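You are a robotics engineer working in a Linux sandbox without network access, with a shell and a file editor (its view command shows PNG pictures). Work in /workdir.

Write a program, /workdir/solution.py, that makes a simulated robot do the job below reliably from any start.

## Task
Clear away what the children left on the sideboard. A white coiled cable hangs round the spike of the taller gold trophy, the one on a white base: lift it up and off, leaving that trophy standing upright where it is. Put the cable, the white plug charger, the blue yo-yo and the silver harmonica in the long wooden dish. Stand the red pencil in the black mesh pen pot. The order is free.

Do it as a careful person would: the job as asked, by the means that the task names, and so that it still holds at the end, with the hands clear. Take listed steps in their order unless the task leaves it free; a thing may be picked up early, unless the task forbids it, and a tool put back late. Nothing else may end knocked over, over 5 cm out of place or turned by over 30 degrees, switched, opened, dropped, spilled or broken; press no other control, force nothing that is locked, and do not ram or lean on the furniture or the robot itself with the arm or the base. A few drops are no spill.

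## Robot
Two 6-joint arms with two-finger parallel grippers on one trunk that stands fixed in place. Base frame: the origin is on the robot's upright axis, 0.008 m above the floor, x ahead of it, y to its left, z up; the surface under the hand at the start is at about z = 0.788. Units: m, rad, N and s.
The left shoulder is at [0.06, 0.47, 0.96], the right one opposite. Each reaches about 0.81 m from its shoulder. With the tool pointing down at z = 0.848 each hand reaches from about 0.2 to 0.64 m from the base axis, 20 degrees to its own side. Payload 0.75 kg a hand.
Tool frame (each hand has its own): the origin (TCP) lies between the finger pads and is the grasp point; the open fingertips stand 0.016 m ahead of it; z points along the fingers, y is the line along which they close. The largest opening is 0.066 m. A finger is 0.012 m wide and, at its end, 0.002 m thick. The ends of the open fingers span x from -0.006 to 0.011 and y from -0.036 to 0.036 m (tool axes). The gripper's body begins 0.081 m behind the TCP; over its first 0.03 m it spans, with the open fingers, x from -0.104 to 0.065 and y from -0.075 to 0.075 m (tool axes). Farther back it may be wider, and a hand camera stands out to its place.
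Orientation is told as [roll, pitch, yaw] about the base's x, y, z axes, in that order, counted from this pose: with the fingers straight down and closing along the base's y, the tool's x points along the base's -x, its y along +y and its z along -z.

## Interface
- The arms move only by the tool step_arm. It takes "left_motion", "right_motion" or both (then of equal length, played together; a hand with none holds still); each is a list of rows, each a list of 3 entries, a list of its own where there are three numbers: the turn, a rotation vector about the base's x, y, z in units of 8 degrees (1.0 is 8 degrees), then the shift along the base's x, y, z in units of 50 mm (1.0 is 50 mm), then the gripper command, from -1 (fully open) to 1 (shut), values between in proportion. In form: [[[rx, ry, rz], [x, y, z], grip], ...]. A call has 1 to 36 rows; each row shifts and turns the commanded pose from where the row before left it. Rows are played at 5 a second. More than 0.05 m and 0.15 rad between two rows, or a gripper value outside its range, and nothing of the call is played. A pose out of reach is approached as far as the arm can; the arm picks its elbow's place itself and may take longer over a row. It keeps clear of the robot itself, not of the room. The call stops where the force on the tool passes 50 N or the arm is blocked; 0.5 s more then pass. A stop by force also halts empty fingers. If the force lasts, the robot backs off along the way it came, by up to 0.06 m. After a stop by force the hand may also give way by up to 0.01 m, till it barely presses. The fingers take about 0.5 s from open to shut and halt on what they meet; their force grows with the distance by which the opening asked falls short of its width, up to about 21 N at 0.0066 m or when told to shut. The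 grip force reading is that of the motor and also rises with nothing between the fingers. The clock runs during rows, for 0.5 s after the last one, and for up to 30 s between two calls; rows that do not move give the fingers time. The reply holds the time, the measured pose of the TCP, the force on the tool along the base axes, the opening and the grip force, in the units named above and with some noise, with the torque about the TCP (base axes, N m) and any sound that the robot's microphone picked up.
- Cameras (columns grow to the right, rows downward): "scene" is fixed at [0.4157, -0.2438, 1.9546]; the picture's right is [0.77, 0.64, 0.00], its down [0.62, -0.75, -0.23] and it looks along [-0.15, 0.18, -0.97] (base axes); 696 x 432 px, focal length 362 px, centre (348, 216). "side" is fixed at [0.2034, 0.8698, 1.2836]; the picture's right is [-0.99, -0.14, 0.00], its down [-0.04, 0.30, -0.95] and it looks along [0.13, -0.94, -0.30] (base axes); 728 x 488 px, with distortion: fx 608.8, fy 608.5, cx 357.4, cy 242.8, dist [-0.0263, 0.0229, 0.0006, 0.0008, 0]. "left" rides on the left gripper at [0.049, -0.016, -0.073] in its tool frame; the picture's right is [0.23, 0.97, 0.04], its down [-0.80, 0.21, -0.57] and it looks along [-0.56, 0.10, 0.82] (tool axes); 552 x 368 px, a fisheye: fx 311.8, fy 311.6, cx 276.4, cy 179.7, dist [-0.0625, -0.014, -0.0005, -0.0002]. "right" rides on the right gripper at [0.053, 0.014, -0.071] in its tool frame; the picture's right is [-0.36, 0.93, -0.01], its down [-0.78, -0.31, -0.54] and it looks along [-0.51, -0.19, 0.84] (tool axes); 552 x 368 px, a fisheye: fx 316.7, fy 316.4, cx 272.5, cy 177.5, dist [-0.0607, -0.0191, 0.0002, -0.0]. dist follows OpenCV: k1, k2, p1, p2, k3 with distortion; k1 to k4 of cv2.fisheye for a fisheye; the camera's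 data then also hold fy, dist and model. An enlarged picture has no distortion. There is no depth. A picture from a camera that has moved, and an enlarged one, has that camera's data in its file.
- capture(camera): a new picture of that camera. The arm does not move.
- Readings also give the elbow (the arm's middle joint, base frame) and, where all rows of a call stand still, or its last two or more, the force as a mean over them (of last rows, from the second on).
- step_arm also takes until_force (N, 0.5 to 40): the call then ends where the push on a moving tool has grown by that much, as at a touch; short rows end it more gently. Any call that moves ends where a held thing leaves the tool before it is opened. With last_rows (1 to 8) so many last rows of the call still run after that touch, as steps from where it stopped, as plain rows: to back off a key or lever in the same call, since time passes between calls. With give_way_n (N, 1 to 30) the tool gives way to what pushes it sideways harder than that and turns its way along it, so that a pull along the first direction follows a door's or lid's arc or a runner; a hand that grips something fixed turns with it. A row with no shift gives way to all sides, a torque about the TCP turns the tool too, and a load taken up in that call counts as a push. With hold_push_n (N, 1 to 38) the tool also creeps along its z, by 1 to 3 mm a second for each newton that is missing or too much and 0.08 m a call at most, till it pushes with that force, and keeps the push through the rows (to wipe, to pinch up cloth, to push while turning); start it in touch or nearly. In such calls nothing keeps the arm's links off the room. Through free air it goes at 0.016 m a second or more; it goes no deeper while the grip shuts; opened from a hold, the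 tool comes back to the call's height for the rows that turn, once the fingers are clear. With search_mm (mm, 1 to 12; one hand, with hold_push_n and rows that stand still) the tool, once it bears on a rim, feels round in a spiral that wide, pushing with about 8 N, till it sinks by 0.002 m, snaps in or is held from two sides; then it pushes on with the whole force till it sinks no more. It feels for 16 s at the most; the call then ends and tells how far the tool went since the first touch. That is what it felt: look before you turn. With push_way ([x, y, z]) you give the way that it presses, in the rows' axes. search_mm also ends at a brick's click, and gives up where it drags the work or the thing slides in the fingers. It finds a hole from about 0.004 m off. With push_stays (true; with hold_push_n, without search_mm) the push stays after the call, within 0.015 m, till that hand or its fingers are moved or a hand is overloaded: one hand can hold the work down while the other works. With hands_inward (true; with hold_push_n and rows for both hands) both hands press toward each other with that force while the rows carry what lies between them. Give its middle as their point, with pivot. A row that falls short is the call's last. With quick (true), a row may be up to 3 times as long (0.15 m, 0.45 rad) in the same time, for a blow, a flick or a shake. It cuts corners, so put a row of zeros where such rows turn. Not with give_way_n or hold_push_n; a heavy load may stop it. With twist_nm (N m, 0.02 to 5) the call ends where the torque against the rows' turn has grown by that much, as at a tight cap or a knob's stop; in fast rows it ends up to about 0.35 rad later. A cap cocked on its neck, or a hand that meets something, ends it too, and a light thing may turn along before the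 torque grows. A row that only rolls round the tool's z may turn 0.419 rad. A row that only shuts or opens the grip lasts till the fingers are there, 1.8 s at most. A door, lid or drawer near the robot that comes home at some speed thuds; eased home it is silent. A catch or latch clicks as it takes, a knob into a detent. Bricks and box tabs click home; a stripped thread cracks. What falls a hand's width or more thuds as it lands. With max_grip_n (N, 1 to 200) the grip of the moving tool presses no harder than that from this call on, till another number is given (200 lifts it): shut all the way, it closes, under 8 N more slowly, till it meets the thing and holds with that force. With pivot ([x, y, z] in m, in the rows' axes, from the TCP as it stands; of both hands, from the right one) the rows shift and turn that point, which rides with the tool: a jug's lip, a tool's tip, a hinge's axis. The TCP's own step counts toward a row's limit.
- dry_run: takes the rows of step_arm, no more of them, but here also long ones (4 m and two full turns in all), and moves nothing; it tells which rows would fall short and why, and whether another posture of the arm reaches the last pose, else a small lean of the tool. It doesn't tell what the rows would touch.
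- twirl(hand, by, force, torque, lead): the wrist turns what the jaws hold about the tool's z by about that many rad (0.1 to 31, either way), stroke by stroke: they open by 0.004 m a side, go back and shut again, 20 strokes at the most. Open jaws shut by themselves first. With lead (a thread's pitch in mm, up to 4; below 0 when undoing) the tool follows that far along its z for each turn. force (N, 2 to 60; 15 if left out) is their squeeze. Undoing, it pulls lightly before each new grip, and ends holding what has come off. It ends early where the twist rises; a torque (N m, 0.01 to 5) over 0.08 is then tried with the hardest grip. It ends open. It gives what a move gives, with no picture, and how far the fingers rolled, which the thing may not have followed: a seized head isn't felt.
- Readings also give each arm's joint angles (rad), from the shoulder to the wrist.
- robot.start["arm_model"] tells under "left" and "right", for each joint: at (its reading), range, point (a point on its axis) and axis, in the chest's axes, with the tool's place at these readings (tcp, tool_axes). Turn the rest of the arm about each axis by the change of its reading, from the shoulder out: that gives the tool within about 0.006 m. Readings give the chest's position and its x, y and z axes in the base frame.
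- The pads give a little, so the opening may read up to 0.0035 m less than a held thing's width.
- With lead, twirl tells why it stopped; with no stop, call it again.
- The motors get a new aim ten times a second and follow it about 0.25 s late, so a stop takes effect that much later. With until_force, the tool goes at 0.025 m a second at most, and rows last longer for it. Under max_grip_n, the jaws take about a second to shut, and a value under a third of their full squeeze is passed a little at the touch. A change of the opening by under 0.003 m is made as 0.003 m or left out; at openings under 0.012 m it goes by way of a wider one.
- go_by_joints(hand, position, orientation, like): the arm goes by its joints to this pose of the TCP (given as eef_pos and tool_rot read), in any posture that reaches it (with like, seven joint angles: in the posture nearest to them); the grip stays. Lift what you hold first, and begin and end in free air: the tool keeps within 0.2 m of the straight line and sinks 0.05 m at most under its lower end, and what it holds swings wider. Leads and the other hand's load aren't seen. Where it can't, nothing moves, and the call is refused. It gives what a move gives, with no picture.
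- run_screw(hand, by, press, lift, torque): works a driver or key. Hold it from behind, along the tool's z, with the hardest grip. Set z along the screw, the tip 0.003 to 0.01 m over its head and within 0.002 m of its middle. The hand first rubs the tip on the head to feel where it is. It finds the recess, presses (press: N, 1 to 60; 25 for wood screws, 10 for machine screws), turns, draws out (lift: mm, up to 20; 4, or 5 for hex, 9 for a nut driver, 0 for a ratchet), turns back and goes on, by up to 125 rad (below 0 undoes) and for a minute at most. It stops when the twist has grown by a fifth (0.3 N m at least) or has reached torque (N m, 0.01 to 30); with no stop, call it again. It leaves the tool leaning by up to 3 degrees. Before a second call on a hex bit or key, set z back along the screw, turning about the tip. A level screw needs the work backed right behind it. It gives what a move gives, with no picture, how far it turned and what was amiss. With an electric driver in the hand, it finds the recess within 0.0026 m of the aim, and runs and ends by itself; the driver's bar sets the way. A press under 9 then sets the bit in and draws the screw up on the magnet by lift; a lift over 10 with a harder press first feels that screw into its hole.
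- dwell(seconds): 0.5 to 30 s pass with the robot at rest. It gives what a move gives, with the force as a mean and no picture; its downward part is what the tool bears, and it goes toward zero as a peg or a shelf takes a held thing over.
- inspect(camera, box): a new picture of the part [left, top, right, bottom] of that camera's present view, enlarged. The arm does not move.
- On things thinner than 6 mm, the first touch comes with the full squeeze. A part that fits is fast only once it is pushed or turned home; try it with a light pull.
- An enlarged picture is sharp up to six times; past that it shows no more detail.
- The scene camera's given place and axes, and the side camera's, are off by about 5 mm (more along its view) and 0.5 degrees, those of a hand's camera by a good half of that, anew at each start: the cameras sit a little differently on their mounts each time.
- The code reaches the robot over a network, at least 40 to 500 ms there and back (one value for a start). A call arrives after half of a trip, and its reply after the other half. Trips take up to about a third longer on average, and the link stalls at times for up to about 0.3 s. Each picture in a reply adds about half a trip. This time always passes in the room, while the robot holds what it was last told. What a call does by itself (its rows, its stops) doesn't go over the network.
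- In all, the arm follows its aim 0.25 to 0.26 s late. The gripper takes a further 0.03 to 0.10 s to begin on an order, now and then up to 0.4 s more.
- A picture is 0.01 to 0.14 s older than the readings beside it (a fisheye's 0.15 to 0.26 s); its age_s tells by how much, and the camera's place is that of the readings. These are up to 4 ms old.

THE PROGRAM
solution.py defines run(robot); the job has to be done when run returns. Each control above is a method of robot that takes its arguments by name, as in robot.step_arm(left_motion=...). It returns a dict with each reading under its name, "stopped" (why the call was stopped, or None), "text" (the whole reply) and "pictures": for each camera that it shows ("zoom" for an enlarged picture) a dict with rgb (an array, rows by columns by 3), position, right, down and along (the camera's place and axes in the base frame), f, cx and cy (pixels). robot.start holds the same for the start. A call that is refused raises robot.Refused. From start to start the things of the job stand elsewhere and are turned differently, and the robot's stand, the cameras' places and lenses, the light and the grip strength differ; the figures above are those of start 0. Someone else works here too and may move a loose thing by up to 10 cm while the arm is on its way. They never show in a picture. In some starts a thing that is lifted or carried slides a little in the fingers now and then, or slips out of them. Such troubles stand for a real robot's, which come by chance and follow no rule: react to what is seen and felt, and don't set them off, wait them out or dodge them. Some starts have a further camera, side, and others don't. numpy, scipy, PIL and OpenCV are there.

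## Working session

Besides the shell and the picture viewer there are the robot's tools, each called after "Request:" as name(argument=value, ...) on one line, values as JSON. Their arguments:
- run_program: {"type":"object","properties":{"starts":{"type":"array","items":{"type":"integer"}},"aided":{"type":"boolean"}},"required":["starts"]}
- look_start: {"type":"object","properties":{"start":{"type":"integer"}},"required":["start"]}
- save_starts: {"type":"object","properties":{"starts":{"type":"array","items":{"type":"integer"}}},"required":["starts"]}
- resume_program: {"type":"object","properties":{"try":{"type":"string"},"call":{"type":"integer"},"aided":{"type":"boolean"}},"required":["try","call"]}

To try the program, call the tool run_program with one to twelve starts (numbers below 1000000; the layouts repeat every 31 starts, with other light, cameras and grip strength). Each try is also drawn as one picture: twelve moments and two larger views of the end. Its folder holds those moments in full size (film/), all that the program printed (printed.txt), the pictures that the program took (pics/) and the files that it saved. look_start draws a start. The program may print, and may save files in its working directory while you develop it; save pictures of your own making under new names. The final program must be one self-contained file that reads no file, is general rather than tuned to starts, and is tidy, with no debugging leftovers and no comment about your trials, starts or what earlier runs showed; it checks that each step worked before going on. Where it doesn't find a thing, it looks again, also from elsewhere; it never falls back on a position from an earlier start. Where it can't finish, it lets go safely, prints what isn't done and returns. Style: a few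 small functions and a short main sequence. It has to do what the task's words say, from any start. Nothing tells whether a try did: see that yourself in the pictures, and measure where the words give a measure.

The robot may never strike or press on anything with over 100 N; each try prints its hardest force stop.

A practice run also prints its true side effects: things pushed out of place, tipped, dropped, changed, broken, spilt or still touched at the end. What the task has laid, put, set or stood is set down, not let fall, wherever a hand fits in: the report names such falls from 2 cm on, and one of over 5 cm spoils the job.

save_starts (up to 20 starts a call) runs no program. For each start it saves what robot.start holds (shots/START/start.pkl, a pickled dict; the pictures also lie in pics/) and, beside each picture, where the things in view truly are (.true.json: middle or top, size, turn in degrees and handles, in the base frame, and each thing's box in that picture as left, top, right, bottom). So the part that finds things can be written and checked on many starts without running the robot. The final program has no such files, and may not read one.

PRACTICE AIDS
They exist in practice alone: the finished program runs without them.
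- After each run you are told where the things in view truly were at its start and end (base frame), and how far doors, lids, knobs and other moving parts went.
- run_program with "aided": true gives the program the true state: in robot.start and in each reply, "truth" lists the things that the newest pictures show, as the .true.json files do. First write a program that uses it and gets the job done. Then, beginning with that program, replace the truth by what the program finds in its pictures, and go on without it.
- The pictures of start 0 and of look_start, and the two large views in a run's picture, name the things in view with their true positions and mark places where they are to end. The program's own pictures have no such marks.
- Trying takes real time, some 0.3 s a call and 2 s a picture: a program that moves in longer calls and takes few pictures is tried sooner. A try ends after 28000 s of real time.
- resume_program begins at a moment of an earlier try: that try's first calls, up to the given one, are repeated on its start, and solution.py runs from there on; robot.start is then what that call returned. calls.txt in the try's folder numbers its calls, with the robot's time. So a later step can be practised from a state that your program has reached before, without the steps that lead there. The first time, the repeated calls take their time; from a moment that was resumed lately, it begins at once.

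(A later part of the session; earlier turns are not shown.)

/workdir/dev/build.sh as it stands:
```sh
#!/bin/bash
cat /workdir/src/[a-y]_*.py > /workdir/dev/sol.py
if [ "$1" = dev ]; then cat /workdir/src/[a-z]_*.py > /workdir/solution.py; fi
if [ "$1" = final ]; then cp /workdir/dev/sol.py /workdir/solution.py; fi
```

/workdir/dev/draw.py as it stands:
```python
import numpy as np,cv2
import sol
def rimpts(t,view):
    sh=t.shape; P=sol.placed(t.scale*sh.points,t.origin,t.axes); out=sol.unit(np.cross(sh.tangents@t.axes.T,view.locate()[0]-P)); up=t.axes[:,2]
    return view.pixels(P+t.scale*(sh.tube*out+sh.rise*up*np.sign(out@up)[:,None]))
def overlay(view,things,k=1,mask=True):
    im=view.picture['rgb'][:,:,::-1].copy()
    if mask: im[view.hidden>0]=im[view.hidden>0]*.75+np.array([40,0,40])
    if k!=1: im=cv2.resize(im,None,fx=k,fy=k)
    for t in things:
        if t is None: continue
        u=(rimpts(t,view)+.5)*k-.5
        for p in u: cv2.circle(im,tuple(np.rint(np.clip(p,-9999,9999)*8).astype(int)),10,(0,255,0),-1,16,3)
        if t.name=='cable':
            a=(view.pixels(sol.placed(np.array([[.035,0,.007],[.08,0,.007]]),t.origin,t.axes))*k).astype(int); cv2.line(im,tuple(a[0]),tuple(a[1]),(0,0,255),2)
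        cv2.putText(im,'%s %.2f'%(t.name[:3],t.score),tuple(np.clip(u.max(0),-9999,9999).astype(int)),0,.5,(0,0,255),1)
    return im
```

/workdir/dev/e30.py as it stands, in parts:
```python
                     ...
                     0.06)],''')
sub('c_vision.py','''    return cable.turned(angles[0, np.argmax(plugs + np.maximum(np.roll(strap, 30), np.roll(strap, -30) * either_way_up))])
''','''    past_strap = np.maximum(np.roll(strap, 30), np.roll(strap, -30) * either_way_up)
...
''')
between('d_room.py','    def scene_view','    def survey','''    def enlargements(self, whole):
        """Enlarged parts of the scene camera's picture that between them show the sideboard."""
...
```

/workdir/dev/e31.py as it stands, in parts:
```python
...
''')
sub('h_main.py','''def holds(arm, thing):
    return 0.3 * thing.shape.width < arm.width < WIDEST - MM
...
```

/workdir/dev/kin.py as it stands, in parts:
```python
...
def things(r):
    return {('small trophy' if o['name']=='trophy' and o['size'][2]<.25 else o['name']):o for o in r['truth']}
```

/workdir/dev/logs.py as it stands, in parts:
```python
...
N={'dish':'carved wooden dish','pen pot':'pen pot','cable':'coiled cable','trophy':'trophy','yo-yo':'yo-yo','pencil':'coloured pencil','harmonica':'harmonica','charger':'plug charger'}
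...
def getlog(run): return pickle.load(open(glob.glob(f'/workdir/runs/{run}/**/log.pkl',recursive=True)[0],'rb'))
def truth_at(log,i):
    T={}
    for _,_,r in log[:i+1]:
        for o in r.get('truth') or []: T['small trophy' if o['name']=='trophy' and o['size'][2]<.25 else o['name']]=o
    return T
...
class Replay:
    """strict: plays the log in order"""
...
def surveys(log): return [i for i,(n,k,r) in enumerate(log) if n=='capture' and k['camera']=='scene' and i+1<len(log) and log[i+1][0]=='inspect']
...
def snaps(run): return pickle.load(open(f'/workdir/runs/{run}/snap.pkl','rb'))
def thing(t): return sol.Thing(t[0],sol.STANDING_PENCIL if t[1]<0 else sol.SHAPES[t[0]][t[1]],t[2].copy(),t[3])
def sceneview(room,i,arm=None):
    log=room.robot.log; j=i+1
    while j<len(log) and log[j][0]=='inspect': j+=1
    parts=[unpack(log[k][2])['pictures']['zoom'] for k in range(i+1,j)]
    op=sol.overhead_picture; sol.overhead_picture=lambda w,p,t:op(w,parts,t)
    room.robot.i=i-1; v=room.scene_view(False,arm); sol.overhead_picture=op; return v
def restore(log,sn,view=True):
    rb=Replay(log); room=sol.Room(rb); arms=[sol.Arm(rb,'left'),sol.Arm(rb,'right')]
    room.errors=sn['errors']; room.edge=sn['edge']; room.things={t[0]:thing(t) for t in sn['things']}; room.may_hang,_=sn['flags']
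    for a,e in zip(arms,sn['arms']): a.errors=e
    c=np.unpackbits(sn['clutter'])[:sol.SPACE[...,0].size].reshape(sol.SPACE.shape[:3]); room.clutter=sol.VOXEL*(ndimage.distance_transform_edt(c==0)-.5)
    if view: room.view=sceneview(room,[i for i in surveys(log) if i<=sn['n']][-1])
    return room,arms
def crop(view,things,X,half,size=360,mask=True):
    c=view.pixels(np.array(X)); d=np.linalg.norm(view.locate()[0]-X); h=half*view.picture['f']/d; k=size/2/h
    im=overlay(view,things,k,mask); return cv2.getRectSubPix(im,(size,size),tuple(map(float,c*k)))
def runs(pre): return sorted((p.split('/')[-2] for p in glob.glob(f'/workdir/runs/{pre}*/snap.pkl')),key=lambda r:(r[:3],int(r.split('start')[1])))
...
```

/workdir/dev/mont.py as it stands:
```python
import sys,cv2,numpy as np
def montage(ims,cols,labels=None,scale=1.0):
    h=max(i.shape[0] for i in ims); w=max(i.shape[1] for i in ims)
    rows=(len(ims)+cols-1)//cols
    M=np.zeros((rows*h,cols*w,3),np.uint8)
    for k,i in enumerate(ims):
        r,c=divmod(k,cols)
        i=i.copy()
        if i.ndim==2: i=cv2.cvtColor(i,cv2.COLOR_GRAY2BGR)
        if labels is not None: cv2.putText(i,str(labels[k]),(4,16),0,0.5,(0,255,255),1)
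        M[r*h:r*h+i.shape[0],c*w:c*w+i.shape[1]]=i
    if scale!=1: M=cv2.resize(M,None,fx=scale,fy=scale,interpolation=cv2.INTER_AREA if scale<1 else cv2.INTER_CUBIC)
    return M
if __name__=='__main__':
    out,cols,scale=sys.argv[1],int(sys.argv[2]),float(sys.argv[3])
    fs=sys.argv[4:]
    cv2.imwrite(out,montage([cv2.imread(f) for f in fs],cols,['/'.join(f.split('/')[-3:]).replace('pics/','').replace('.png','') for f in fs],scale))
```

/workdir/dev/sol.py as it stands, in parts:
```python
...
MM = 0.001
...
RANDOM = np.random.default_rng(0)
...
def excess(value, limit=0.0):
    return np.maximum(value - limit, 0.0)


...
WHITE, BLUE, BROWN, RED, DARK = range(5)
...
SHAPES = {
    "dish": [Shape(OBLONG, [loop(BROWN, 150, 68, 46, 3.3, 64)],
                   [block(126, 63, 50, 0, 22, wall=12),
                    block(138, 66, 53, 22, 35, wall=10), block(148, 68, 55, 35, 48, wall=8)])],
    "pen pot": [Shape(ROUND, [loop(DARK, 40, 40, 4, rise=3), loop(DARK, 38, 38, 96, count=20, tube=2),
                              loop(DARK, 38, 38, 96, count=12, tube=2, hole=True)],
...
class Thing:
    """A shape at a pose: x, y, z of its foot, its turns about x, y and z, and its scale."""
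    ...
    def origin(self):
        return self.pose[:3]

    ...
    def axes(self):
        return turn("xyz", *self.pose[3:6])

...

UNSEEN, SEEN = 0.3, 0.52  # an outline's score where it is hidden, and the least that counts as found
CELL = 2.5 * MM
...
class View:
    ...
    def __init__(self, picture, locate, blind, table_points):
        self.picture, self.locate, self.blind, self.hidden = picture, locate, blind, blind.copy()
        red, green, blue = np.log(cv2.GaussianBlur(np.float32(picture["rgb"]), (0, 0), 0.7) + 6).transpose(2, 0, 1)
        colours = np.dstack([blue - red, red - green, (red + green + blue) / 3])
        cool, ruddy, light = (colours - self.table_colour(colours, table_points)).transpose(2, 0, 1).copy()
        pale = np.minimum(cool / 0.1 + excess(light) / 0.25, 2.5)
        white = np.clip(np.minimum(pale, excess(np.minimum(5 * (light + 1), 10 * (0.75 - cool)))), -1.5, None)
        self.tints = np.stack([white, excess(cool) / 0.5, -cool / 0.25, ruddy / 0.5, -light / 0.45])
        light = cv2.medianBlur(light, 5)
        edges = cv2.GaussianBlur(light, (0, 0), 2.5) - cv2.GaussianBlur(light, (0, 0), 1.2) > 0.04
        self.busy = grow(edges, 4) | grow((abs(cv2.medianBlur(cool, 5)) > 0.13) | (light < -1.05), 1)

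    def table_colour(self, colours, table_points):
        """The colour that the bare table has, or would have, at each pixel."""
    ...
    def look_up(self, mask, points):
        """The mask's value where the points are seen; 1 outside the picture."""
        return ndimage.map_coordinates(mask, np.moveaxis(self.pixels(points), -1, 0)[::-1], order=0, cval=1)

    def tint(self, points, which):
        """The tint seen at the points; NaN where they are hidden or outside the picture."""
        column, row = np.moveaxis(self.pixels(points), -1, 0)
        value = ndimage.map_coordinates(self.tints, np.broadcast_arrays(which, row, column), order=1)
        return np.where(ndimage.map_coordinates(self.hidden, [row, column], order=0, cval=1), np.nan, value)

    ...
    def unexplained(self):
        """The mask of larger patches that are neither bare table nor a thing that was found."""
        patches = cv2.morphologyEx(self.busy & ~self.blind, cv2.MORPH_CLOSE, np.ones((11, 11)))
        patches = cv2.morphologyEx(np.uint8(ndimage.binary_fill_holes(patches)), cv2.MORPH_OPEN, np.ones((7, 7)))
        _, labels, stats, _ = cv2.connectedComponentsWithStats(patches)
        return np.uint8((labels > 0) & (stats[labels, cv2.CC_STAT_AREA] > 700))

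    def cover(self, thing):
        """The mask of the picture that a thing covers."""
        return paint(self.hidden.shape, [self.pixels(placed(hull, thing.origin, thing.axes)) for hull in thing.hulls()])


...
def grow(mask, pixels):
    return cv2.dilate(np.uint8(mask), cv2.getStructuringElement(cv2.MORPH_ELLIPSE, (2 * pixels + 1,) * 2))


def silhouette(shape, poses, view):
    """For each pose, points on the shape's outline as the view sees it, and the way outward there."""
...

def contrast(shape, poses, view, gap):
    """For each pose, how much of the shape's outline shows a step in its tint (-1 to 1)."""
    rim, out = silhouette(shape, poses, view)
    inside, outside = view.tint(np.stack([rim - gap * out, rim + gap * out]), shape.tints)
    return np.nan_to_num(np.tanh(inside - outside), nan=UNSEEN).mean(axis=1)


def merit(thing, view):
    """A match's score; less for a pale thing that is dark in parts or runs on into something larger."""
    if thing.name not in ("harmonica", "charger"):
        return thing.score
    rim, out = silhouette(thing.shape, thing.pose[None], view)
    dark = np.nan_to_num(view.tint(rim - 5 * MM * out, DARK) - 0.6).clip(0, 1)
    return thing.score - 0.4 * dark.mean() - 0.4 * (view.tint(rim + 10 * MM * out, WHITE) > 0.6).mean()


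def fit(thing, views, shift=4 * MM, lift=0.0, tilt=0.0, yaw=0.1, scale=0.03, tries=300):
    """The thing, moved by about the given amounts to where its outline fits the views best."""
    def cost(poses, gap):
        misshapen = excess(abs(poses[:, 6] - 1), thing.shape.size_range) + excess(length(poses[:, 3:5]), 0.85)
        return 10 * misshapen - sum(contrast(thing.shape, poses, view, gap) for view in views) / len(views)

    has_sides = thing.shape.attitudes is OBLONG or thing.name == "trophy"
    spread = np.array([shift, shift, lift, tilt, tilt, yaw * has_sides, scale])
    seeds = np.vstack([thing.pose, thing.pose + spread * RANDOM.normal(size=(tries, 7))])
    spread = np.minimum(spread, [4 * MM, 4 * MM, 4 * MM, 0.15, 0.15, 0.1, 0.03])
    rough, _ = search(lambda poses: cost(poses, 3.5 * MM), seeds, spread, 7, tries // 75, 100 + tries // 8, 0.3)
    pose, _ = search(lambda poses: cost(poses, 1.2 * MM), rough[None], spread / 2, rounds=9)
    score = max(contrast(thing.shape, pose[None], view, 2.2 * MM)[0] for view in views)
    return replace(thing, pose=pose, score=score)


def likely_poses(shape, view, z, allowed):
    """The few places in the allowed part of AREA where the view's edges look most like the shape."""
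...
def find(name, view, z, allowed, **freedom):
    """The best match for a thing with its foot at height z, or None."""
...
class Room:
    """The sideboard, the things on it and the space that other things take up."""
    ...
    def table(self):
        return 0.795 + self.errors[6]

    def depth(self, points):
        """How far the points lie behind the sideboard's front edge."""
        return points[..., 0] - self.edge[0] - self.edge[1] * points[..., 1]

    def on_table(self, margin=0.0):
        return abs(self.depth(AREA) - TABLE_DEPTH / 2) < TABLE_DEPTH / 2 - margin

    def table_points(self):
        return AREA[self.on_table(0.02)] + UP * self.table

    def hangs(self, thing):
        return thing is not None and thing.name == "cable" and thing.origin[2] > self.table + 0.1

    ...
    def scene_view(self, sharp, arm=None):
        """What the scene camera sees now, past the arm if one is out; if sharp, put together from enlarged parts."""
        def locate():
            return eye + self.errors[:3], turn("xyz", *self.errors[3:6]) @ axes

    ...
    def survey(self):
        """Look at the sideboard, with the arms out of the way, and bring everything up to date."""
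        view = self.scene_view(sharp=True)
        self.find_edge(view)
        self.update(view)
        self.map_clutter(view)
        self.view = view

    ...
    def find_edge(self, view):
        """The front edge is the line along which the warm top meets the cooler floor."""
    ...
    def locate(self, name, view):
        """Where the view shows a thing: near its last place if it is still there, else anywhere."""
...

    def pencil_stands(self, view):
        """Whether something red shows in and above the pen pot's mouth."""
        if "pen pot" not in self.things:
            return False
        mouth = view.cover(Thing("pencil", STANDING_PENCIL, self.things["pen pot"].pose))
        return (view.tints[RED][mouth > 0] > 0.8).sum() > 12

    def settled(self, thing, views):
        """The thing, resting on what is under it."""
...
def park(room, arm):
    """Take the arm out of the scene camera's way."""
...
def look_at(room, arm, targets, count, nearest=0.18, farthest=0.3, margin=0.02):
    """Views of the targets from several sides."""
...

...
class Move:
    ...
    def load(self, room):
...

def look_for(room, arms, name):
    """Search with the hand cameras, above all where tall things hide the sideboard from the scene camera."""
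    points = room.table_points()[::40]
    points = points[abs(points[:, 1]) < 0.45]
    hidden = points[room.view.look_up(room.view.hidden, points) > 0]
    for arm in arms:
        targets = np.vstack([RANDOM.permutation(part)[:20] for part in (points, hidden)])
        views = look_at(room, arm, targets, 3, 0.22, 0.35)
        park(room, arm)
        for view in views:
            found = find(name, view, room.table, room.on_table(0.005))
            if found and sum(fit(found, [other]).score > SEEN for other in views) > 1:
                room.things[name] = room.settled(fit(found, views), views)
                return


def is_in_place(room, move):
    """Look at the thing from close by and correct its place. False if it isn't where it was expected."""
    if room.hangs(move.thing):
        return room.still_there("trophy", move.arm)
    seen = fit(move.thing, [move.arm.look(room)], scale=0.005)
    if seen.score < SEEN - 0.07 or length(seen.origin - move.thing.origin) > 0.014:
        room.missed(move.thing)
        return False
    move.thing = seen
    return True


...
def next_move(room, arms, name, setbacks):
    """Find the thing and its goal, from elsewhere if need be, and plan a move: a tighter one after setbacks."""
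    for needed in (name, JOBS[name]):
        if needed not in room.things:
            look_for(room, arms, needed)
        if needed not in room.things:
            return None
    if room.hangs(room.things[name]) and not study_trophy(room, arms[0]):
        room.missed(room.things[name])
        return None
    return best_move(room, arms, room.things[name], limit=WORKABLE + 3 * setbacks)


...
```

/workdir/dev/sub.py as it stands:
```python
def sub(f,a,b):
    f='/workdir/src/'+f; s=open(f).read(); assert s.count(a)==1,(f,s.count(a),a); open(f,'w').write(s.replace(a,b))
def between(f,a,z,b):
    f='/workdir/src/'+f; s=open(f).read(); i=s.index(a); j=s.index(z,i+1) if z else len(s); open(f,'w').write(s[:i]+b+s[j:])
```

View /workdir/runs/015_start999001/film.png

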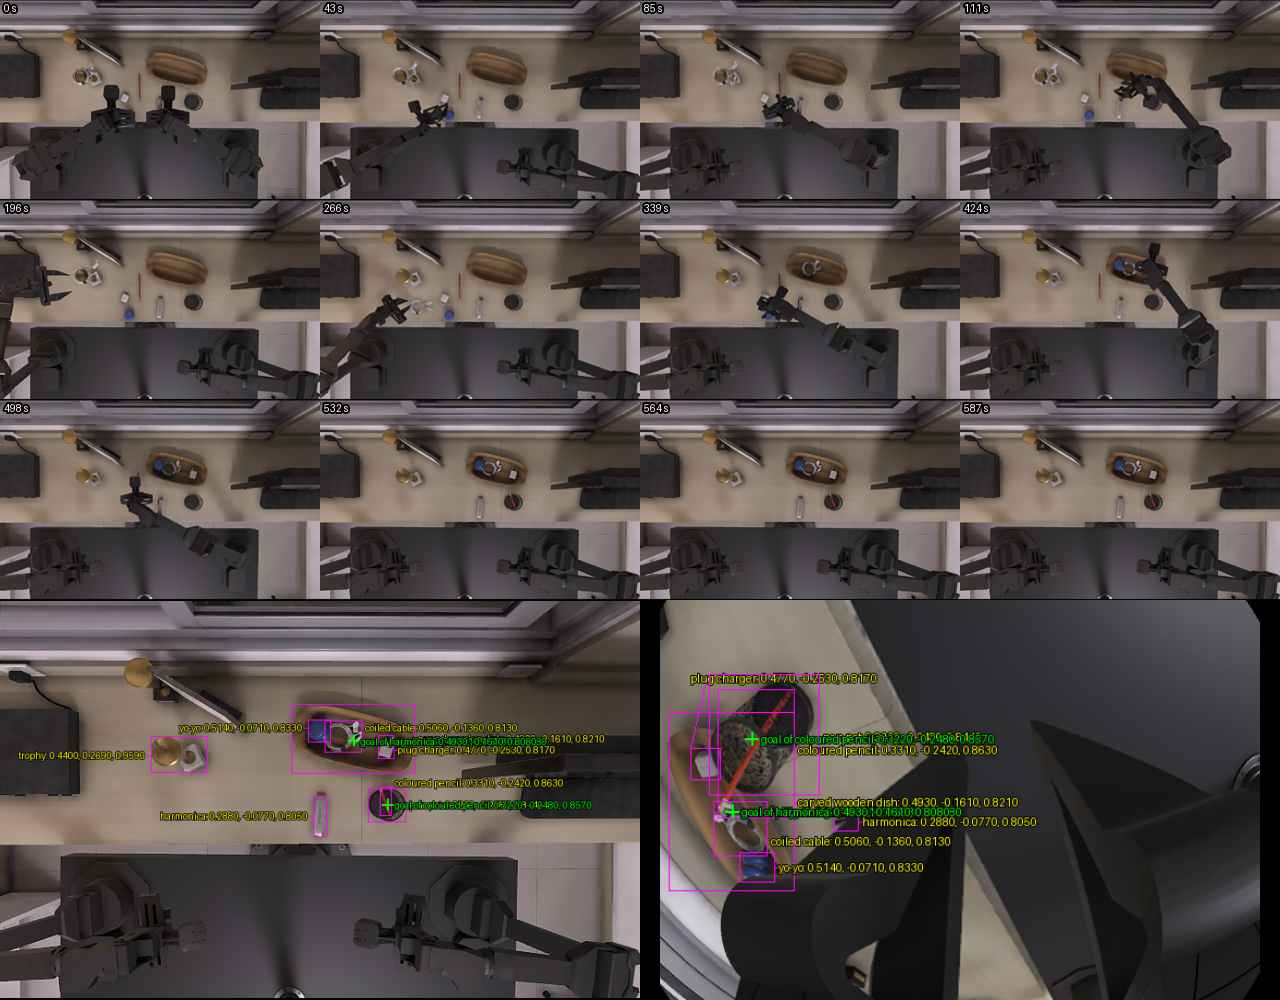

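```bash
cd /workdir/dev; cat > t42.py <<'E'
from logs import *
run=sys.argv[1]; name=sys.argv[2]
log=getlog(run); S=snaps(run); sn=[s for s in S if s['tag']=='survey'][0]
room,arms=restore(log,sn); v=room.view
for n,t in room.things.items():
    if n not in ('dish','harmonica','charger'): v.hidden|=v.cover(t)
T=truth_at(log,sn['n'])[N[name]]; print(T['centre'],T['size'])
ims=[]
for k,shape in enumerate(sol.SHAPES[name]):
    for pose in sol.likely_poses(shape,v,room.table,room.on_table(.005)):
        m=sol.fit(sol.Thing(name,shape,pose),[v]); print(k,m.origin*1e3,'%.2f %.2f'%(m.score,sol.merit(m,v)))
        if m.score>.55: ims.append(crop(v,[m],m.origin,.12,400,False))
cv2.imwrite('../view/m1.png',np.hstack(ims[:4]))
E
python3 t42.py 015_start999001 harmonica
```

```text
[0.288, -0.077, 0.805] [0.11, 0.03, 0.02]
0 [617.4 297.5 795. ] 0.77 0.69
0 [596.1 262.5 795. ] 0.70 0.63
0 [572.8 222.1 795. ] 0.65 0.56
0 [284.8 -71.  795. ] 0.62 0.62
0 [ 630.3 -127.7  795. ] 0.40 0.33
0 [ 627.7 -144.1  795. ] 0.36 0.30
1 [636.8 329.  795. ] 0.74 0.66
1 [283.8 -73.  795. ] 0.70 0.70
1 [580.3 235.1 795. ] 0.70 0.63
1 [ 633.9 -124.8  795. ] 0.39 0.37
1 [ 592.9 -132.8  795. ] 0.44 0.44
1 [ 532.6 -133.5  795. ] 0.41 0.41
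```

View /workdir/view/m1.png

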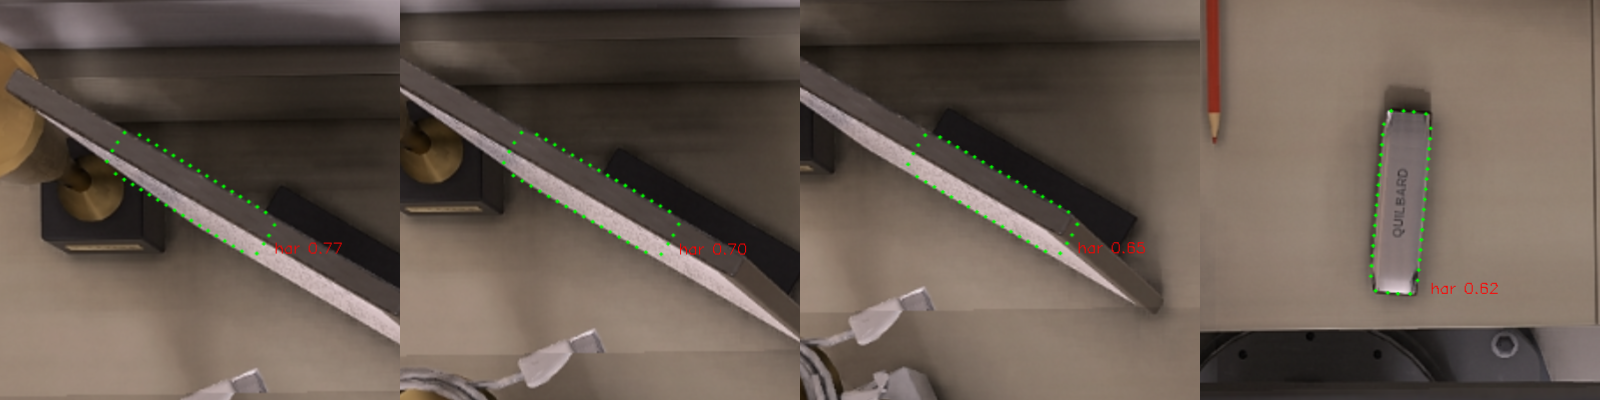

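```bash
cd /workdir/dev; ls ../runs | cut -c1-3 | uniq -c | tr '\n' ' '; cat > t43.py <<'E'
# margins between true and false matches in the first survey of each run
from logs import *
import os
part=int(sys.argv[1]); seen=set(); out=[]
allruns=sorted((p.split('/')[-2] for p in glob.glob('/workdir/runs/*/log.pkl')),reverse=True)
todo=[]
for run in allruns:
    k=run.split('start')[-1]
    if k not in seen and os.path.exists(f'/workdir/runs/{run}/snap.pkl'): seen.add(k); todo.append(run)
for run in todo[part::2]:
    try:
        log=getlog(run); sv=surveys(log); T=truth_at(log,sv[0]+5)
        if not T: continue
        rb=Replay(log); room=sol.Room(rb); v=sceneview(room,sv[0]); room.find_edge(v)
    except Exception as e: print(run,'skip',e); continue
    for name in sol.SHAPES:
        if name not in('trophy','cable'):
            for k,shape in enumerate(sol.SHAPES[name]):
                for pose in sol.likely_poses(shape,v,room.table,room.on_table(.005)):
                    m=sol.fit(sol.Thing(name,shape,pose),[v])
                    if m.score<.35: continue
                    true=np.linalg.norm(m.origin[:2]-T[N[name]]['centre'][:2])<.045
                    L=shape.blocks[0][1]
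                    P=np.array([m.pose+np.r_[s*L*m.axes[:,0],0,0,0,0] for s in(-2,-1,1,2)])
                    rim,o=sol.silhouette(shape,m.pose[None],v)
                    out.append(dict(run=run,name=name,k=k,true=true,score=m.score,merit=sol.merit(m,v),slid=sol.contrast(shape,P,v,3.5e-3),wide=sol.contrast(shape,m.pose[None],v,3.5e-3)[0],pose=m.pose,depth=room.depth(m.origin),busy=[v.look_up(v.busy,rim+d*1e-3*o).mean() for d in(15,20,30)]))
        t=room.locate(name,v)
        if t:
            room.things[name]=t; v.busy&=~sol.grow(v.cover(t),9)
            if name!='dish' and not room.hangs(t): v.hidden|=v.cover(t)
        if name=='trophy' and 'cable' in room.things: v.hidden|=v.cover(room.things['cable'])
pickle.dump(out,open(f'/tmp/m{part}.pkl','wb')); print(len(todo))
E
export OMP_NUM_THREADS=1 OPENBLAS_NUM_THREADS=1; time (python3 t43.py 0 & python3 t43.py 1; wait)
```

```text
      1 003       3 004       3 005      12 006       4 007       6 008       8 009      12 010       1 011      12 012      12 013      12 014      12 015 72
72
real	6m30.232s
user	12m37.667s
sys	0m2.802s
```

```bash
cd /workdir/dev; ls -la /tmp/m0.pkl /tmp/m1.pkl; cat > t44.py <<'E'
import pickle,numpy as np,collections
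np.set_printoptions(precision=2,suppress=True,linewidth=200)
D=pickle.load(open('/tmp/m0.pkl','rb'))+pickle.load(open('/tmp/m1.pkl','rb'))
def show(name,f,label,n=5):
    rows=[]
    for run in sorted({d['run'] for d in D}):
        c=[d for d in D if d['run']==run and d['name']==name]
        t=max([f(d)-.08*d['k'] for d in c if d['true']],default=0); x=max([f(d)-.08*d['k'] for d in c if not d['true']],default=0)
        rows.append((round(t-x,2),round(t,2),round(x,2),run[9:]))
    rows=[(float(a),float(b),float(c),d) for a,b,c,d in rows]
    print(name,label,'margin',sorted(rows)[:n],'low true',sorted(r[1] for r in rows)[:4],'high false',sorted(r[2] for r in rows)[-4:])
for name in('dish','pen pot','yo-yo','pencil','harmonica','charger'): show(name,lambda d:d['merit'],'merit',4)
for name in('harmonica','charger'):
    for t in(True,False):
        c=[d for d in D if d['name']==name and d['true']==t and d['merit']>.45]
        if c: print(name,t,len(c),'slid',np.percentile([[max(d['slid'][[0,3]]),max(d['slid'][[1,2]])/d['wide'],*d['busy'],d['depth']] for d in c],[0,5,50,95,100],axis=0).T)
E
python3 t44.py
```

```text
-rw-r--r-- 1 agent agent 289410 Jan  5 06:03 /tmp/m0.pkl
-rw-r--r-- 1 agent agent 297492 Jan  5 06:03 /tmp/m1.pkl
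dish merit margin [(0.46000000834465027, 0.8700000047683716, 0.4099999964237213, '96'), (0.47999998927116394, 0.8399999737739563, 0.3700000047683716, '65'), (0.6100000143051147, 0.6100000143051147, 0.0, '29'), (0.6800000071525574, 0.6800000071525574, 0.0, '147')] low true [0.6100000143051147, 0.6800000071525574, 0.6800000071525574, 0.7099999785423279] high false [0.0, 0.0, 0.3700000047683716, 0.4099999964237213]
pen pot merit margin [(0.30000001192092896, 0.6499999761581421, 0.3499999940395355, '314159'), (0.3199999928474426, 0.6700000166893005, 0.3499999940395355, '23'), (0.5099999904632568, 0.5099999904632568, 0.0, '96'), (0.5299999713897705, 0.5299999713897705, 0.0, '65')] low true [0.5099999904632568, 0.5299999713897705, 0.550000011920929, 0.5600000023841858] high false [0.0, 0.0, 0.3499999940395355, 0.3499999940395355]
yo-yo merit margin [(0.6600000262260437, 0.6600000262260437, 0.0, '13'), (0.6600000262260437, 0.6600000262260437, 0.0, '39'), (0.8199999928474426, 0.8199999928474426, 0.0, '7'), (0.8299999833106995, 0.8299999833106995, 0.0, '12')] low true [0.6600000262260437, 0.6600000262260437, 0.8199999928474426, 0.8299999833106995] high false [0.0, 0.0, 0.0, 0.0]
pencil merit margin [(0.17000000178813934, 0.8899999856948853, 0.7200000286102295, '149'), (0.6399999856948853, 0.6399999856948853, 0.0, '59'), (0.6499999761581421, 0.6499999761581421, 0.0, '90'), (0.6899999976158142, 0.6899999976158142, 0.0, '146')] low true [0.6399999856948853, 0.6499999761581421, 0.6899999976158142, 0.699999988079071] high false [0.0, 0.0, 0.0, 0.7200000286102295]
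harmonica merit margin [(-0.1, 0.64, 0.74, '999001'), (-0.01, 0.6, 0.6, '52'), (0.02, 0.76, 0.74, '11'), (0.03, 0.78, 0.76, '70')] low true [0.6, 0.6, 0.63, 0.64] high false [0.74, 0.74, 0.74, 0.76]
charger merit margin [(0.14, 0.5, 0.35, '21'), (0.2, 0.6, 0.4, '146'), (0.2, 0.64, 0.45, '129'), (0.2, 0.75, 0.55, '137')] low true [0.5, 0.53, 0.56, 0.58] high false [0.49, 0.5, 0.52, 0.55]
harmonica True 148 slid [[-0.14 -0.09  0.02  0.12  0.22]
 [-0.05  0.34  0.43  0.6   1.26]
 [ 0.    0.    0.    0.14  0.42]
 [ 0.    0.    0.    0.07  0.42]
 [ 0.    0.    0.    0.04  0.25]
 [ 0.03  0.03  0.09  0.19  0.26]]
harmonica False 94 slid [[-0.04 -0.02  0.43  0.73  0.81]
 [ 0.36  0.53  0.94  1.06  1.19]
 [ 0.    0.09  0.51  0.84  0.97]
 [ 0.    0.15  0.49  0.76  0.88]
 [ 0.    0.07  0.36  0.56  0.78]
 [ 0.21  0.21  0.39  0.42  0.43]]
charger True 112 slid [[-0.17 -0.15 -0.05  0.08  0.3 ]
 [ 0.17  0.21  0.3   0.54  0.67]
 [ 0.    0.03  0.12  0.41  0.5 ]
 [ 0.    0.    0.05  0.37  0.39]
 [ 0.    0.    0.    0.03  0.25]
 [ 0.06  0.07  0.19  0.31  0.32]]
charger False 34 slid [[-0.06  0.01  0.28  0.62  0.64]
 [ 0.19  0.49  0.8   0.99  1.  ]
 [ 0.    0.    0.36  0.94  1.  ]
 [ 0.    0.    0.36  0.75  0.97]
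 [ 0.    0.    0.28  0.56  0.79]
 [ 0.05  0.11  0.37  0.41  0.43]]
```

```bash
cd /workdir/dev; cat > t45.py <<'E'
from logs import *
np.set_printoptions(precision=2)
D=pickle.load(open('/tmp/m0.pkl','rb'))+pickle.load(open('/tmp/m1.pkl','rb'))
def show(name,f,label,n=5):
    rows=[]
    for run in sorted({d['run'] for d in D}):
        c=[d for d in D if d['run']==run and d['name']==name]
        t=max([f(d)-.08*d['k'] for d in c if d['true']],default=0); x=max([f(d)-.08*d['k'] for d in c if not d['true']],default=0)
        rows.append((t-x,t,x,run[9:]))
    print(name,label,'margin',' '.join('%.2f(%s)'%(r[0],r[3]) for r in sorted(rows)[:n]),'low true',' '.join('%.2f(%s)'%(r[1],r[3]) for r in sorted(rows,key=lambda r:r[1])[:4]),'high false',np.sort([r[2] for r in rows])[-4:])
ex=sol.excess
for name in('harmonica','charger'):
    show(name,lambda d:d['merit'],'now')
    for a in(.4,.6): show(name,lambda d:d['merit']-a*ex(max(d['slid'][[0,3]]),.1),'slid %.1f'%a)
    show(name,lambda d:d['merit']-.8*ex(max(d['slid'][[1,2]])-.55*d['wide']),'half')
    show(name,lambda d:d['merit']-.5*d['busy'][2],'busy')
    show(name,lambda d:d['merit']-.5*d['busy'][2]-.4*ex(max(d['slid'][[0,3]]),.1),'both')
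    show(name,lambda d:d['score']-.6*d['busy'][2]-.5*ex(max(d['slid'][[0,3]]),.1),'both, from score')
ims=[]
for run,name in(('21','charger'),('146','charger'),('96','pen pot'),('52','harmonica')):
    d=max((d for d in D if d['run'][9:]==run and d['name']==name and d['true']),key=lambda d:d['merit']-.08*d['k']); print(d['run'],d['k'],d['score'],d['merit'])
    log=getlog(d['run']); room=sol.Room(Replay(log)); v=sceneview(room,surveys(log)[0]); m=sol.Thing(name,sol.SHAPES[name][d['k']],d['pose'],d['score'])
    ims.append(crop(v,[m],m.origin,.1,400,False))
cv2.imwrite('../view/m1.png',np.hstack(ims))
E
python3 t45.py; grep -h -o "pen  [0-9.]*\|pen pot NONE" ../runs/013_start96/notes.txt ../runs/012_start65/notes.txt | tr '\n' ' '; grep -c NONE ../runs/01[3-5]*/notes.txt | grep -v ":0"
```

```text
harmonica now margin -0.10(999001) -0.01(52) 0.02(11) 0.03(70) 0.04(93) low true 0.60(52) 0.60(13) 0.63(93) 0.64(999001) high false [0.74 0.74 0.74 0.76]
harmonica slid 0.4 margin -0.03(999001) -0.01(52) 0.10(11) 0.15(3) 0.17(70) low true 0.60(52) 0.60(13) 0.63(93) 0.64(999001) high false [0.6  0.61 0.66 0.67]
harmonica slid 0.6 margin -0.01(52) 0.01(999001) 0.14(11) 0.15(3) 0.21(16) low true 0.60(52) 0.60(13) 0.63(93) 0.64(999001) high false [0.55 0.6  0.62 0.63]
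harmonica half margin 0.01(52) 0.02(999001) 0.02(11) 0.15(3) 0.21(16) low true 0.60(52) 0.60(13) 0.63(93) 0.64(999001) high false [0.55 0.58 0.62 0.74]
harmonica busy margin 0.04(999001) 0.16(93) 0.19(65) 0.20(70) 0.21(30) low true 0.60(52) 0.60(13) 0.63(59) 0.63(93) high false [0.6  0.6  0.61 0.66]
harmonica both margin 0.22(59) 0.23(52) 0.24(999001) 0.24(13) 0.29(65) low true 0.60(52) 0.60(13) 0.63(59) 0.63(93) high false [0.46 0.5  0.51 0.54]
harmonica both, from score margin 0.26(93) 0.27(59) 0.27(146) 0.28(999001) 0.28(13) low true 0.64(13) 0.64(999001) 0.65(52) 0.66(93) high false [0.5  0.55 0.56 0.6 ]
charger now margin 0.14(21) 0.20(129) 0.20(137) 0.20(146) 0.21(3) low true 0.50(21) 0.53(96) 0.56(49) 0.58(80) high false [0.49 0.5  0.52 0.55]
charger slid 0.4 margin 0.21(21) 0.23(129) 0.24(96) 0.27(144) 0.28(39) low true 0.48(21) 0.49(49) 0.50(80) 0.53(96) high false [0.44 0.45 0.45 0.47]
charger slid 0.6 margin 0.23(129) 0.24(21) 0.24(96) 0.27(144) 0.28(39) low true 0.46(80) 0.46(49) 0.47(21) 0.53(96) high false [0.42 0.44 0.44 0.46]
charger half margin 0.21(21) 0.24(96) 0.25(3) 0.26(129) 0.27(144) low true 0.50(21) 0.53(80) 0.53(96) 0.56(49) high false [0.44 0.45 0.45 0.46]
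charger busy margin 0.20(129) 0.25(21) 0.26(65) 0.27(3) 0.27(90) low true 0.42(96) 0.50(21) 0.55(65) 0.55(3) high false [0.44 0.45 0.48 0.5 ]
charger both margin 0.23(129) 0.24(21) 0.27(144) 0.28(3) 0.30(90) low true 0.42(96) 0.48(21) 0.49(49) 0.50(80) high false [0.38 0.41 0.42 0.47]
charger both, from score margin 0.19(21) 0.19(3) 0.26(96) 0.29(144) 0.32(90) low true 0.41(96) 0.50(80) 0.50(21) 0.51(49) high false [0.4  0.42 0.43 0.47]
010_start21 0 0.5254969 0.4954969000816345
015_start146 0 0.6205112 0.5998402142524719
013_start96 0 0.50835913 0.50835913
013_start52 0 0.645157 0.595156979560852
pen pot NONE pen pot NONE pen pot NONE pen  0.53 pen  0.54 pen  0.54 pen  0.54 pen  0.53 pen  0.54 pen  0.54 pen  0.57 pen  0.53 pen  0.55 pen  0.54 pen  0.54 pen  0.54 pen  0.54 pen  0.55 pen  0.54 pen  0.53 pen  0.53 pen  0.53 pen  0.52 pen  0.53 pen  0.53 pen  0.53 ../runs/013_start96/notes.txt:3
../runs/014_start135/notes.txt:1
```

View /workdir/view/m1.png

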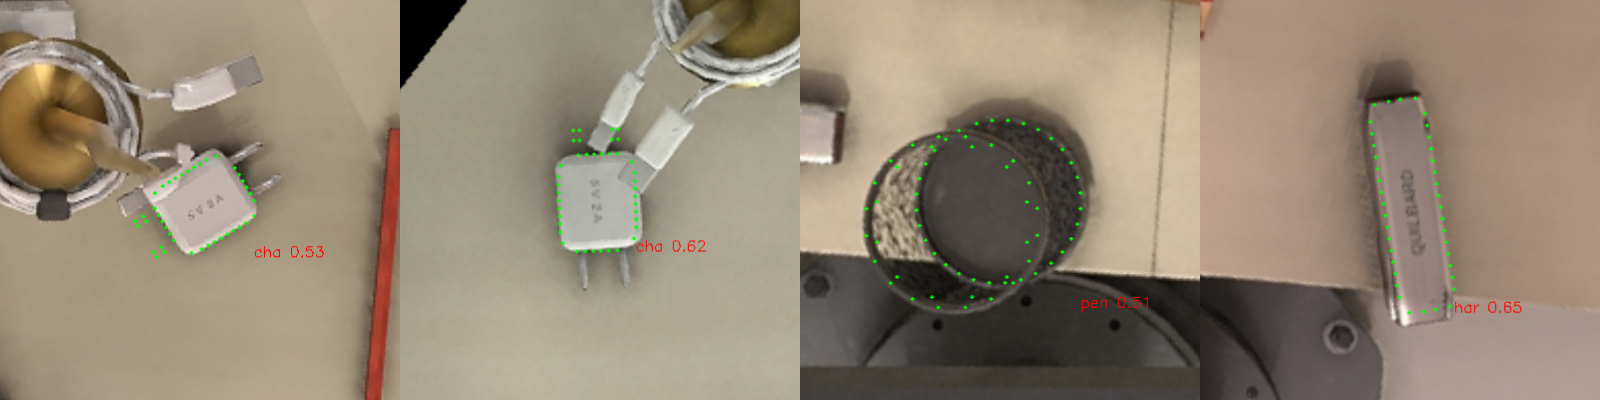

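```bash
cd /workdir/dev; cat > e32.py <<'E'
from sub import *
between('h_main.py','def look_for(','def is_in_place(','''def look_for(room, arms, name):
    """Search with the hand cameras, above all where the thing is thought to be and where tall things may hide it."""
    points = room.table_points()[::40]
    points = points[abs(points[:, 1]) < 0.45]
    hidden = points[room.view.look_up(room.view.hidden, points) > 0]
    supposed, views = [thing for thing in room.things.values() if thing.name == name], []
    for arm in arms:
        targets = [RANDOM.permutation(part)[:20] for part in (points, hidden)] + [each.origin for each in supposed] * 8
        views += look_at(room, arm, np.vstack(targets), 3, 0.22, 0.35)
        park(room, arm)
    room.recognise(name, views, supposed)


''')
sub('d_room.py','''    def pencil_stands(self, view):''','''    def recognise(self, name, views, supposed):
        """Take the thing to be where two of the hands' views agree on it; a supposed place is tried first."""
        for view in views:
            for other in self.things.keys() - {name, "dish"}:
                view.hidden |= view.cover(self.things[other])
        matches = filter(None, (find(name, view, self.table, self.on_table(0.005)) for view in views))
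        for match in supposed + sorted(matches, key=lambda each: -each.score):
            agreeing = [view for view in views if merit(fit(match, [view]), view) > SEEN]
            if len(agreeing) > 1:
                self.things[name] = self.settled(fit(match, agreeing), agreeing)
                return

    def pencil_stands(self, view):''')
sub('h_main.py','''        if needed not in room.things:
            look_for(room, arms, needed)''','''        if needed not in room.things or needed == name and setbacks >= 2:
            look_for(room, arms, needed)''')
E
python3 e32.py; ./build.sh dev; awk 'length>120' sol.py
```

```text
(no output)
```

Request:
run_program(starts=[999001], aided=true)

```text
start 999001: the program ran to its end; ended at 668 s after 301 calls; force stops 0; side effects: none; picture: runs/016_start999001/film.png
truly, at the start (base frame, m): coiled cable middle [0.445, 0.265, 1.013]; carved wooden dish middle [0.493, -0.161, 0.821], turned -103.0 degrees; plug charger middle [0.332, 0.117, 0.807], turned 157.0 degrees; yo-yo middle [0.249, 0.088, 0.815], turned 72.0 degrees; harmonica middle [0.288, -0.077, 0.805], turned -5.0 degrees; coloured pencil middle [0.398, 0.035, 0.799], turned -89.0 degrees; pen pot middle [0.322, -0.249, 0.844], turned -17.0 degrees; trophy middle [0.44, 0.271, 0.959], turned -66.0 degrees; framed certificate middle [0.577, 0.2, 0.925], turned -120.0 degrees
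truly, at the end (base frame, m): coiled cable middle [0.496, -0.162, 0.811]; carved wooden dish middle [0.493, -0.161, 0.821], turned -103.0 degrees; plug charger middle [0.477, -0.259, 0.822], turned -9.0 degrees; yo-yo middle [0.509, -0.075, 0.824], turned 25.0 degrees; harmonica middle [0.497, -0.151, 0.838], turned -110.0 degrees; coloured pencil middle [0.32, -0.245, 0.875], turned 9.0 degrees; pen pot middle [0.322, -0.249, 0.844], turned -17.0 degrees; trophy middle [0.44, 0.271, 0.959], turned -66.0 degrees
truly, parts that move: disc player power button slides from 0 (shut) to 3 (open) mm: -0 at the start, -0 to -0 on the way, -0 at the end; disc player play button slides from 0 (shut) to 3 (open) mm: -0 at the start, -0 to -0 on the way, -0 at the end
l:cab>tab r:cab>dis r:yo->dis r:cha>dis FAIL r:cha>dis NOPLAN:har NOPLAN:har r:har>dis l:pen>pen
```

```bash
cd /workdir/dev; python3 fails.py 016 | cut -c1-900; cat > e33.py <<'E'
from sub import *
sub('c_vision.py','''        light = cv2.medianBlur(light, 5)
        edges = cv2.GaussianBlur(light, (0, 0), 2.5) - cv2.GaussianBlur(light, (0, 0), 1.2) > 0.04
        self.busy = grow(edges, 4) | grow((abs(cv2.medianBlur(cool, 5)) > 0.13) | (light < -1.05), 1)

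''','''        self.busy = np.zeros_like(blind)

    def mark_busy(self):
        """Mark what doesn't look like the bare table. Things are taken out of this mask as they are found."""
        brown, dark = (cv2.medianBlur(self.tints[which], 5) for which in (BROWN, DARK))
        edges = cv2.GaussianBlur(dark, (0, 0), 1.2) - cv2.GaussianBlur(dark, (0, 0), 2.5) > 0.089
        self.busy = (grow(edges, 4) | grow((abs(brown) > 0.52) | (dark > 2.33), 1)) & ~self.blind

''')
sub('c_vision.py','cv2.morphologyEx(self.busy & ~self.blind,','cv2.morphologyEx(self.busy,')
between('c_vision.py','def merit(','def fit(','''def merit(thing, view):
    """A match's score; more for faint mesh, less for a pale thing that is dark in parts or part of something larger."""
    if thing.name not in ("harmonica", "charger"):
        return thing.score + 0.08 * (thing.name == "pen pot")
    rim, out = silhouette(thing.shape, thing.pose[None], view)
    dark = np.nan_to_num(view.tint(rim - 5 * MM * out, DARK) - 0.6).clip(0, 1).mean()
    crowded = (view.tint(rim + 0.01 * out, WHITE) > 0.6).mean() + view.look_up(view.busy, rim + 0.03 * out).mean()
    next_to_it = thing.pose + np.outer([-2, 2], np.r_[thing.shape.blocks[0][1] * thing.axes[:, 0], np.zeros(4)])
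    runs_on = excess(contrast(thing.shape, next_to_it, view, 3.5 * MM, unseen=0).max(), 0.1)
    return thing.score - 0.4 * (dark + crowded + runs_on)


''')
sub('c_vision.py','def contrast(shape, poses, view, gap):','def contrast(shape, poses, view, gap, unseen=0.3):')
sub('c_vision.py','''shows a step in its tint (-1 to 1)."""''','''shows a step in its tint (-1 to 1; `unseen` if hidden)."""''')
sub('c_vision.py','nan=UNSEEN','nan=unseen')
sub('c_vision.py',"UNSEEN, SEEN = 0.3, 0.52  # an outline's score where it is hidden, and the least that counts as found","SEEN = 0.52  # the least score of an outline that counts as found")
sub('d_room.py','''        view = self.scene_view(sharp=True)
        self.find_edge(view)
''','''        view = self.scene_view(sharp=True)
        view.mark_busy()
        self.find_edge(view)
''')
E
python3 e33.py; ./build.sh dev; awk 'length>120' sol.py; grep -n UNSEEN sol.py
cat > t46.py <<'E'
# redo first survey and later surveys (from the snapshot before) and compare with truth
from logs import *
import os
part=int(sys.argv[1]); mode=sys.argv[2]; seen=set(); todo=[]
for run in sorted(runs('0'),reverse=True):
    k=run.split('start')[-1]
    if k not in seen and (mode=='first' or run>='013'): seen.add(k); todo.append(run)
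def check(room,T,tag):
    bad=[]
    for n in sol.SHAPES:
        t=room.things.get(n)
        if t is None: bad.append(n+' NONE')
        elif N[n] in T and np.linalg.norm(t.origin[:2]-T[N[n]]['centre'][:2])>(.05 if n in('cable','pencil') else .035): bad.append('%s off %s'%(n,(t.origin[:2]-T[N[n]]['centre'][:2])*1e3))
        elif t.shape is not sol.SHAPES[n][0] and t.shape is not sol.STANDING_PENCIL: bad.append(n+' on side')
    if bad: print(tag,bad,flush=True)
for run in todo[part::2]:
    log=getlog(run); sv=surveys(log)
    if mode=='first':
        room=sol.Room(Replay(log)); survey(room,sv[0]); check(room,truth_at(log,sv[0]+5),run)
    else:
        S=snaps(run)
        for a,b in zip(S,S[1:]):
            if a['tag']=='end' and b['tag']=='survey':
                room,arms=restore(log,a); i=[i for i in sv if i<=b['n']][-1]; survey(room,i); check(room,truth_at(log,b['n']),'%s %d'%(run,i))
print('done',len(todo))
E
export OMP_NUM_THREADS=1 OPENBLAS_NUM_THREADS=1; time (python3 t46.py 0 first & python3 t46.py 1 first; wait)
```

```text
== 016_start999001 ['(51, np.float64(0.44))']
[157 347.2] MOVE right charger dish 5.6 ; [163 373.3] grip 48.9 -> 48.8 ; [167 378.2] slide True [ 0.1 -0.1 -0.5] [-13.7 -27.1 1. ] w 48.8 ; [168 379.6] grip 0.0 -> 34.7 ; [169 381.0] slide True [0.3 0.8 1. ] [16. 29. -3.4] w 34.7 ; [170 383.1] STOP stopped in row 5 (right hand): the held thing left the tool; the commanded pose is now the measured one [] ; [170 383.1] slide False [ 2.3 -0.1 -2.4] [11.7 18.1 2.7] w 0.0 ; [170 383.1] END False hover fix [-0.5 -0.5 0. ] 0.95
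012_start59 ['harmonica on side']
009_start11 ['harmonica off [235.7 229.1]']
008_start3 ['cable off [ 30.1 -48. ]']
done 72
done 72
real	4m10.469s
user	8m4.080s
sys	0m3.804s
```

```bash
cd /workdir/dev; cat > t42.py <<'E'
from logs import *
name=sys.argv[1]; ims=[]
for run in sys.argv[2:]:
    log=getlog(run); sv=surveys(log); room=sol.Room(Replay(log)); om=sol.merit; seen={}
    def merit(t,v):
        r=om(t,v)
        if t.name==name and t.score>.5 and id(t) not in seen:
            seen[id(t)]=t; rim,out=sol.silhouette(t.shape,t.pose[None],v)
            print(run,sol.SHAPES[name].index(t.shape),t.origin*1e3,'%.2f %.2f busy %.2f'%(t.score,r,v.look_up(v.busy,rim+.03*out).mean()))
            if r>.5: ims.append(crop(v,[t],t.origin,.12,320,False))
        return r
    sol.merit=merit; survey(room,sv[0]); sol.merit=om
    T=truth_at(log,sv[0]+5)[N[name]]; print(T['centre'],T['size'],room.things[name].origin)
cv2.imwrite('../view/m1.png',np.hstack(ims[:6]))
E
python3 t42.py harmonica 009_start11 012_start59
```

```text
009_start11 0 [480.8 -66.3 795. ] 0.66 0.62 busy 0.00
009_start11 0 [706.9 174.9 795. ] 0.74 0.74 busy 0.00
009_start11 1 [707.1 177.7 795. ] 0.80 0.79 busy 0.03
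009_start11 1 [476.8 -66.1 795. ] 0.62 0.61 busy 0.00
[0.471, -0.055, 0.805] [0.104, 0.029, 0.021] [0.7 0.2 0.8]
012_start59 0 [ 293.3 -191.2  795. ] 0.60 0.52 busy 0.03
012_start59 1 [ 293.3 -188.2  795. ] 0.76 0.70 busy 0.05
012_start59 1 [ 290.1 -191.5  795. ] 0.66 0.53 busy 0.05
[0.296, -0.189, 0.8] [0.1, 0.027, 0.022] [ 0.3 -0.2  0.8]
```

View /workdir/view/m1.png

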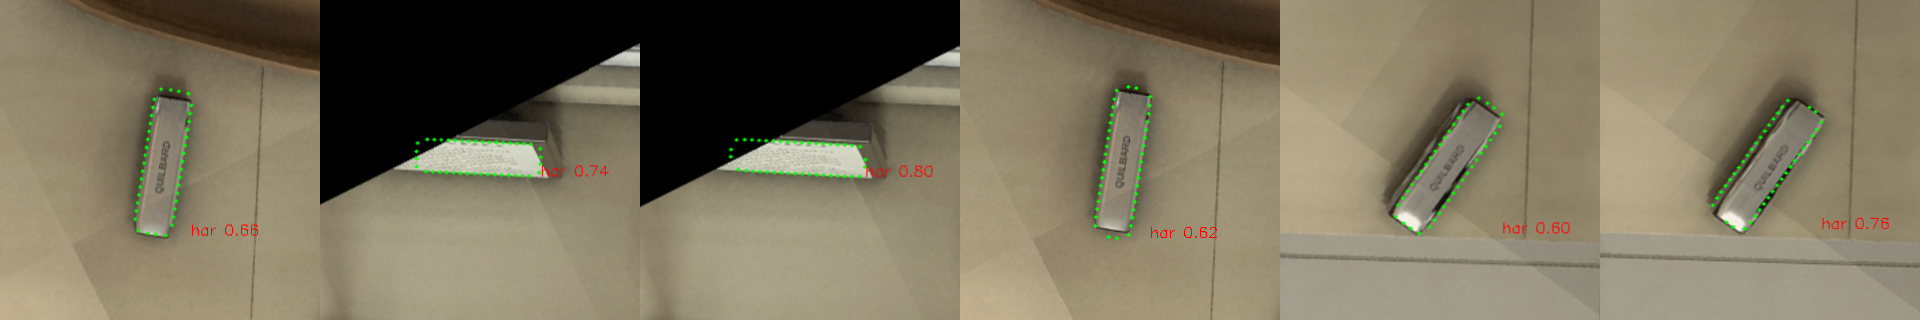

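```bash
cd /workdir/dev; cat > e34.py <<'E'
from sub import *
sub('c_vision.py','self.busy = (grow(edges, 4) | grow((abs(brown) > 0.52) | (dark > 2.33), 1)) & ~self.blind','self.busy = grow(edges, 4) | grow((abs(brown) > 0.52) | (dark > 2.33), 1)')
sub('c_vision.py','cv2.morphologyEx(self.busy,','cv2.morphologyEx(self.busy & ~self.blind,')
sub('c_vision.py','0.4 * (dark + crowded + runs_on)','0.5 * excess(dark + crowded + runs_on, 0.12)')
E
python3 e34.py; ./build.sh dev; export OMP_NUM_THREADS=1 OPENBLAS_NUM_THREADS=1; time (python3 t46.py 0 first & python3 t46.py 1 first; wait)
```

```text
015_start147 ['harmonica on side']
012_start59 ['harmonica on side']
done 72
done 72
real	4m8.957s
user	8m3.717s
sys	0m3.229s
```

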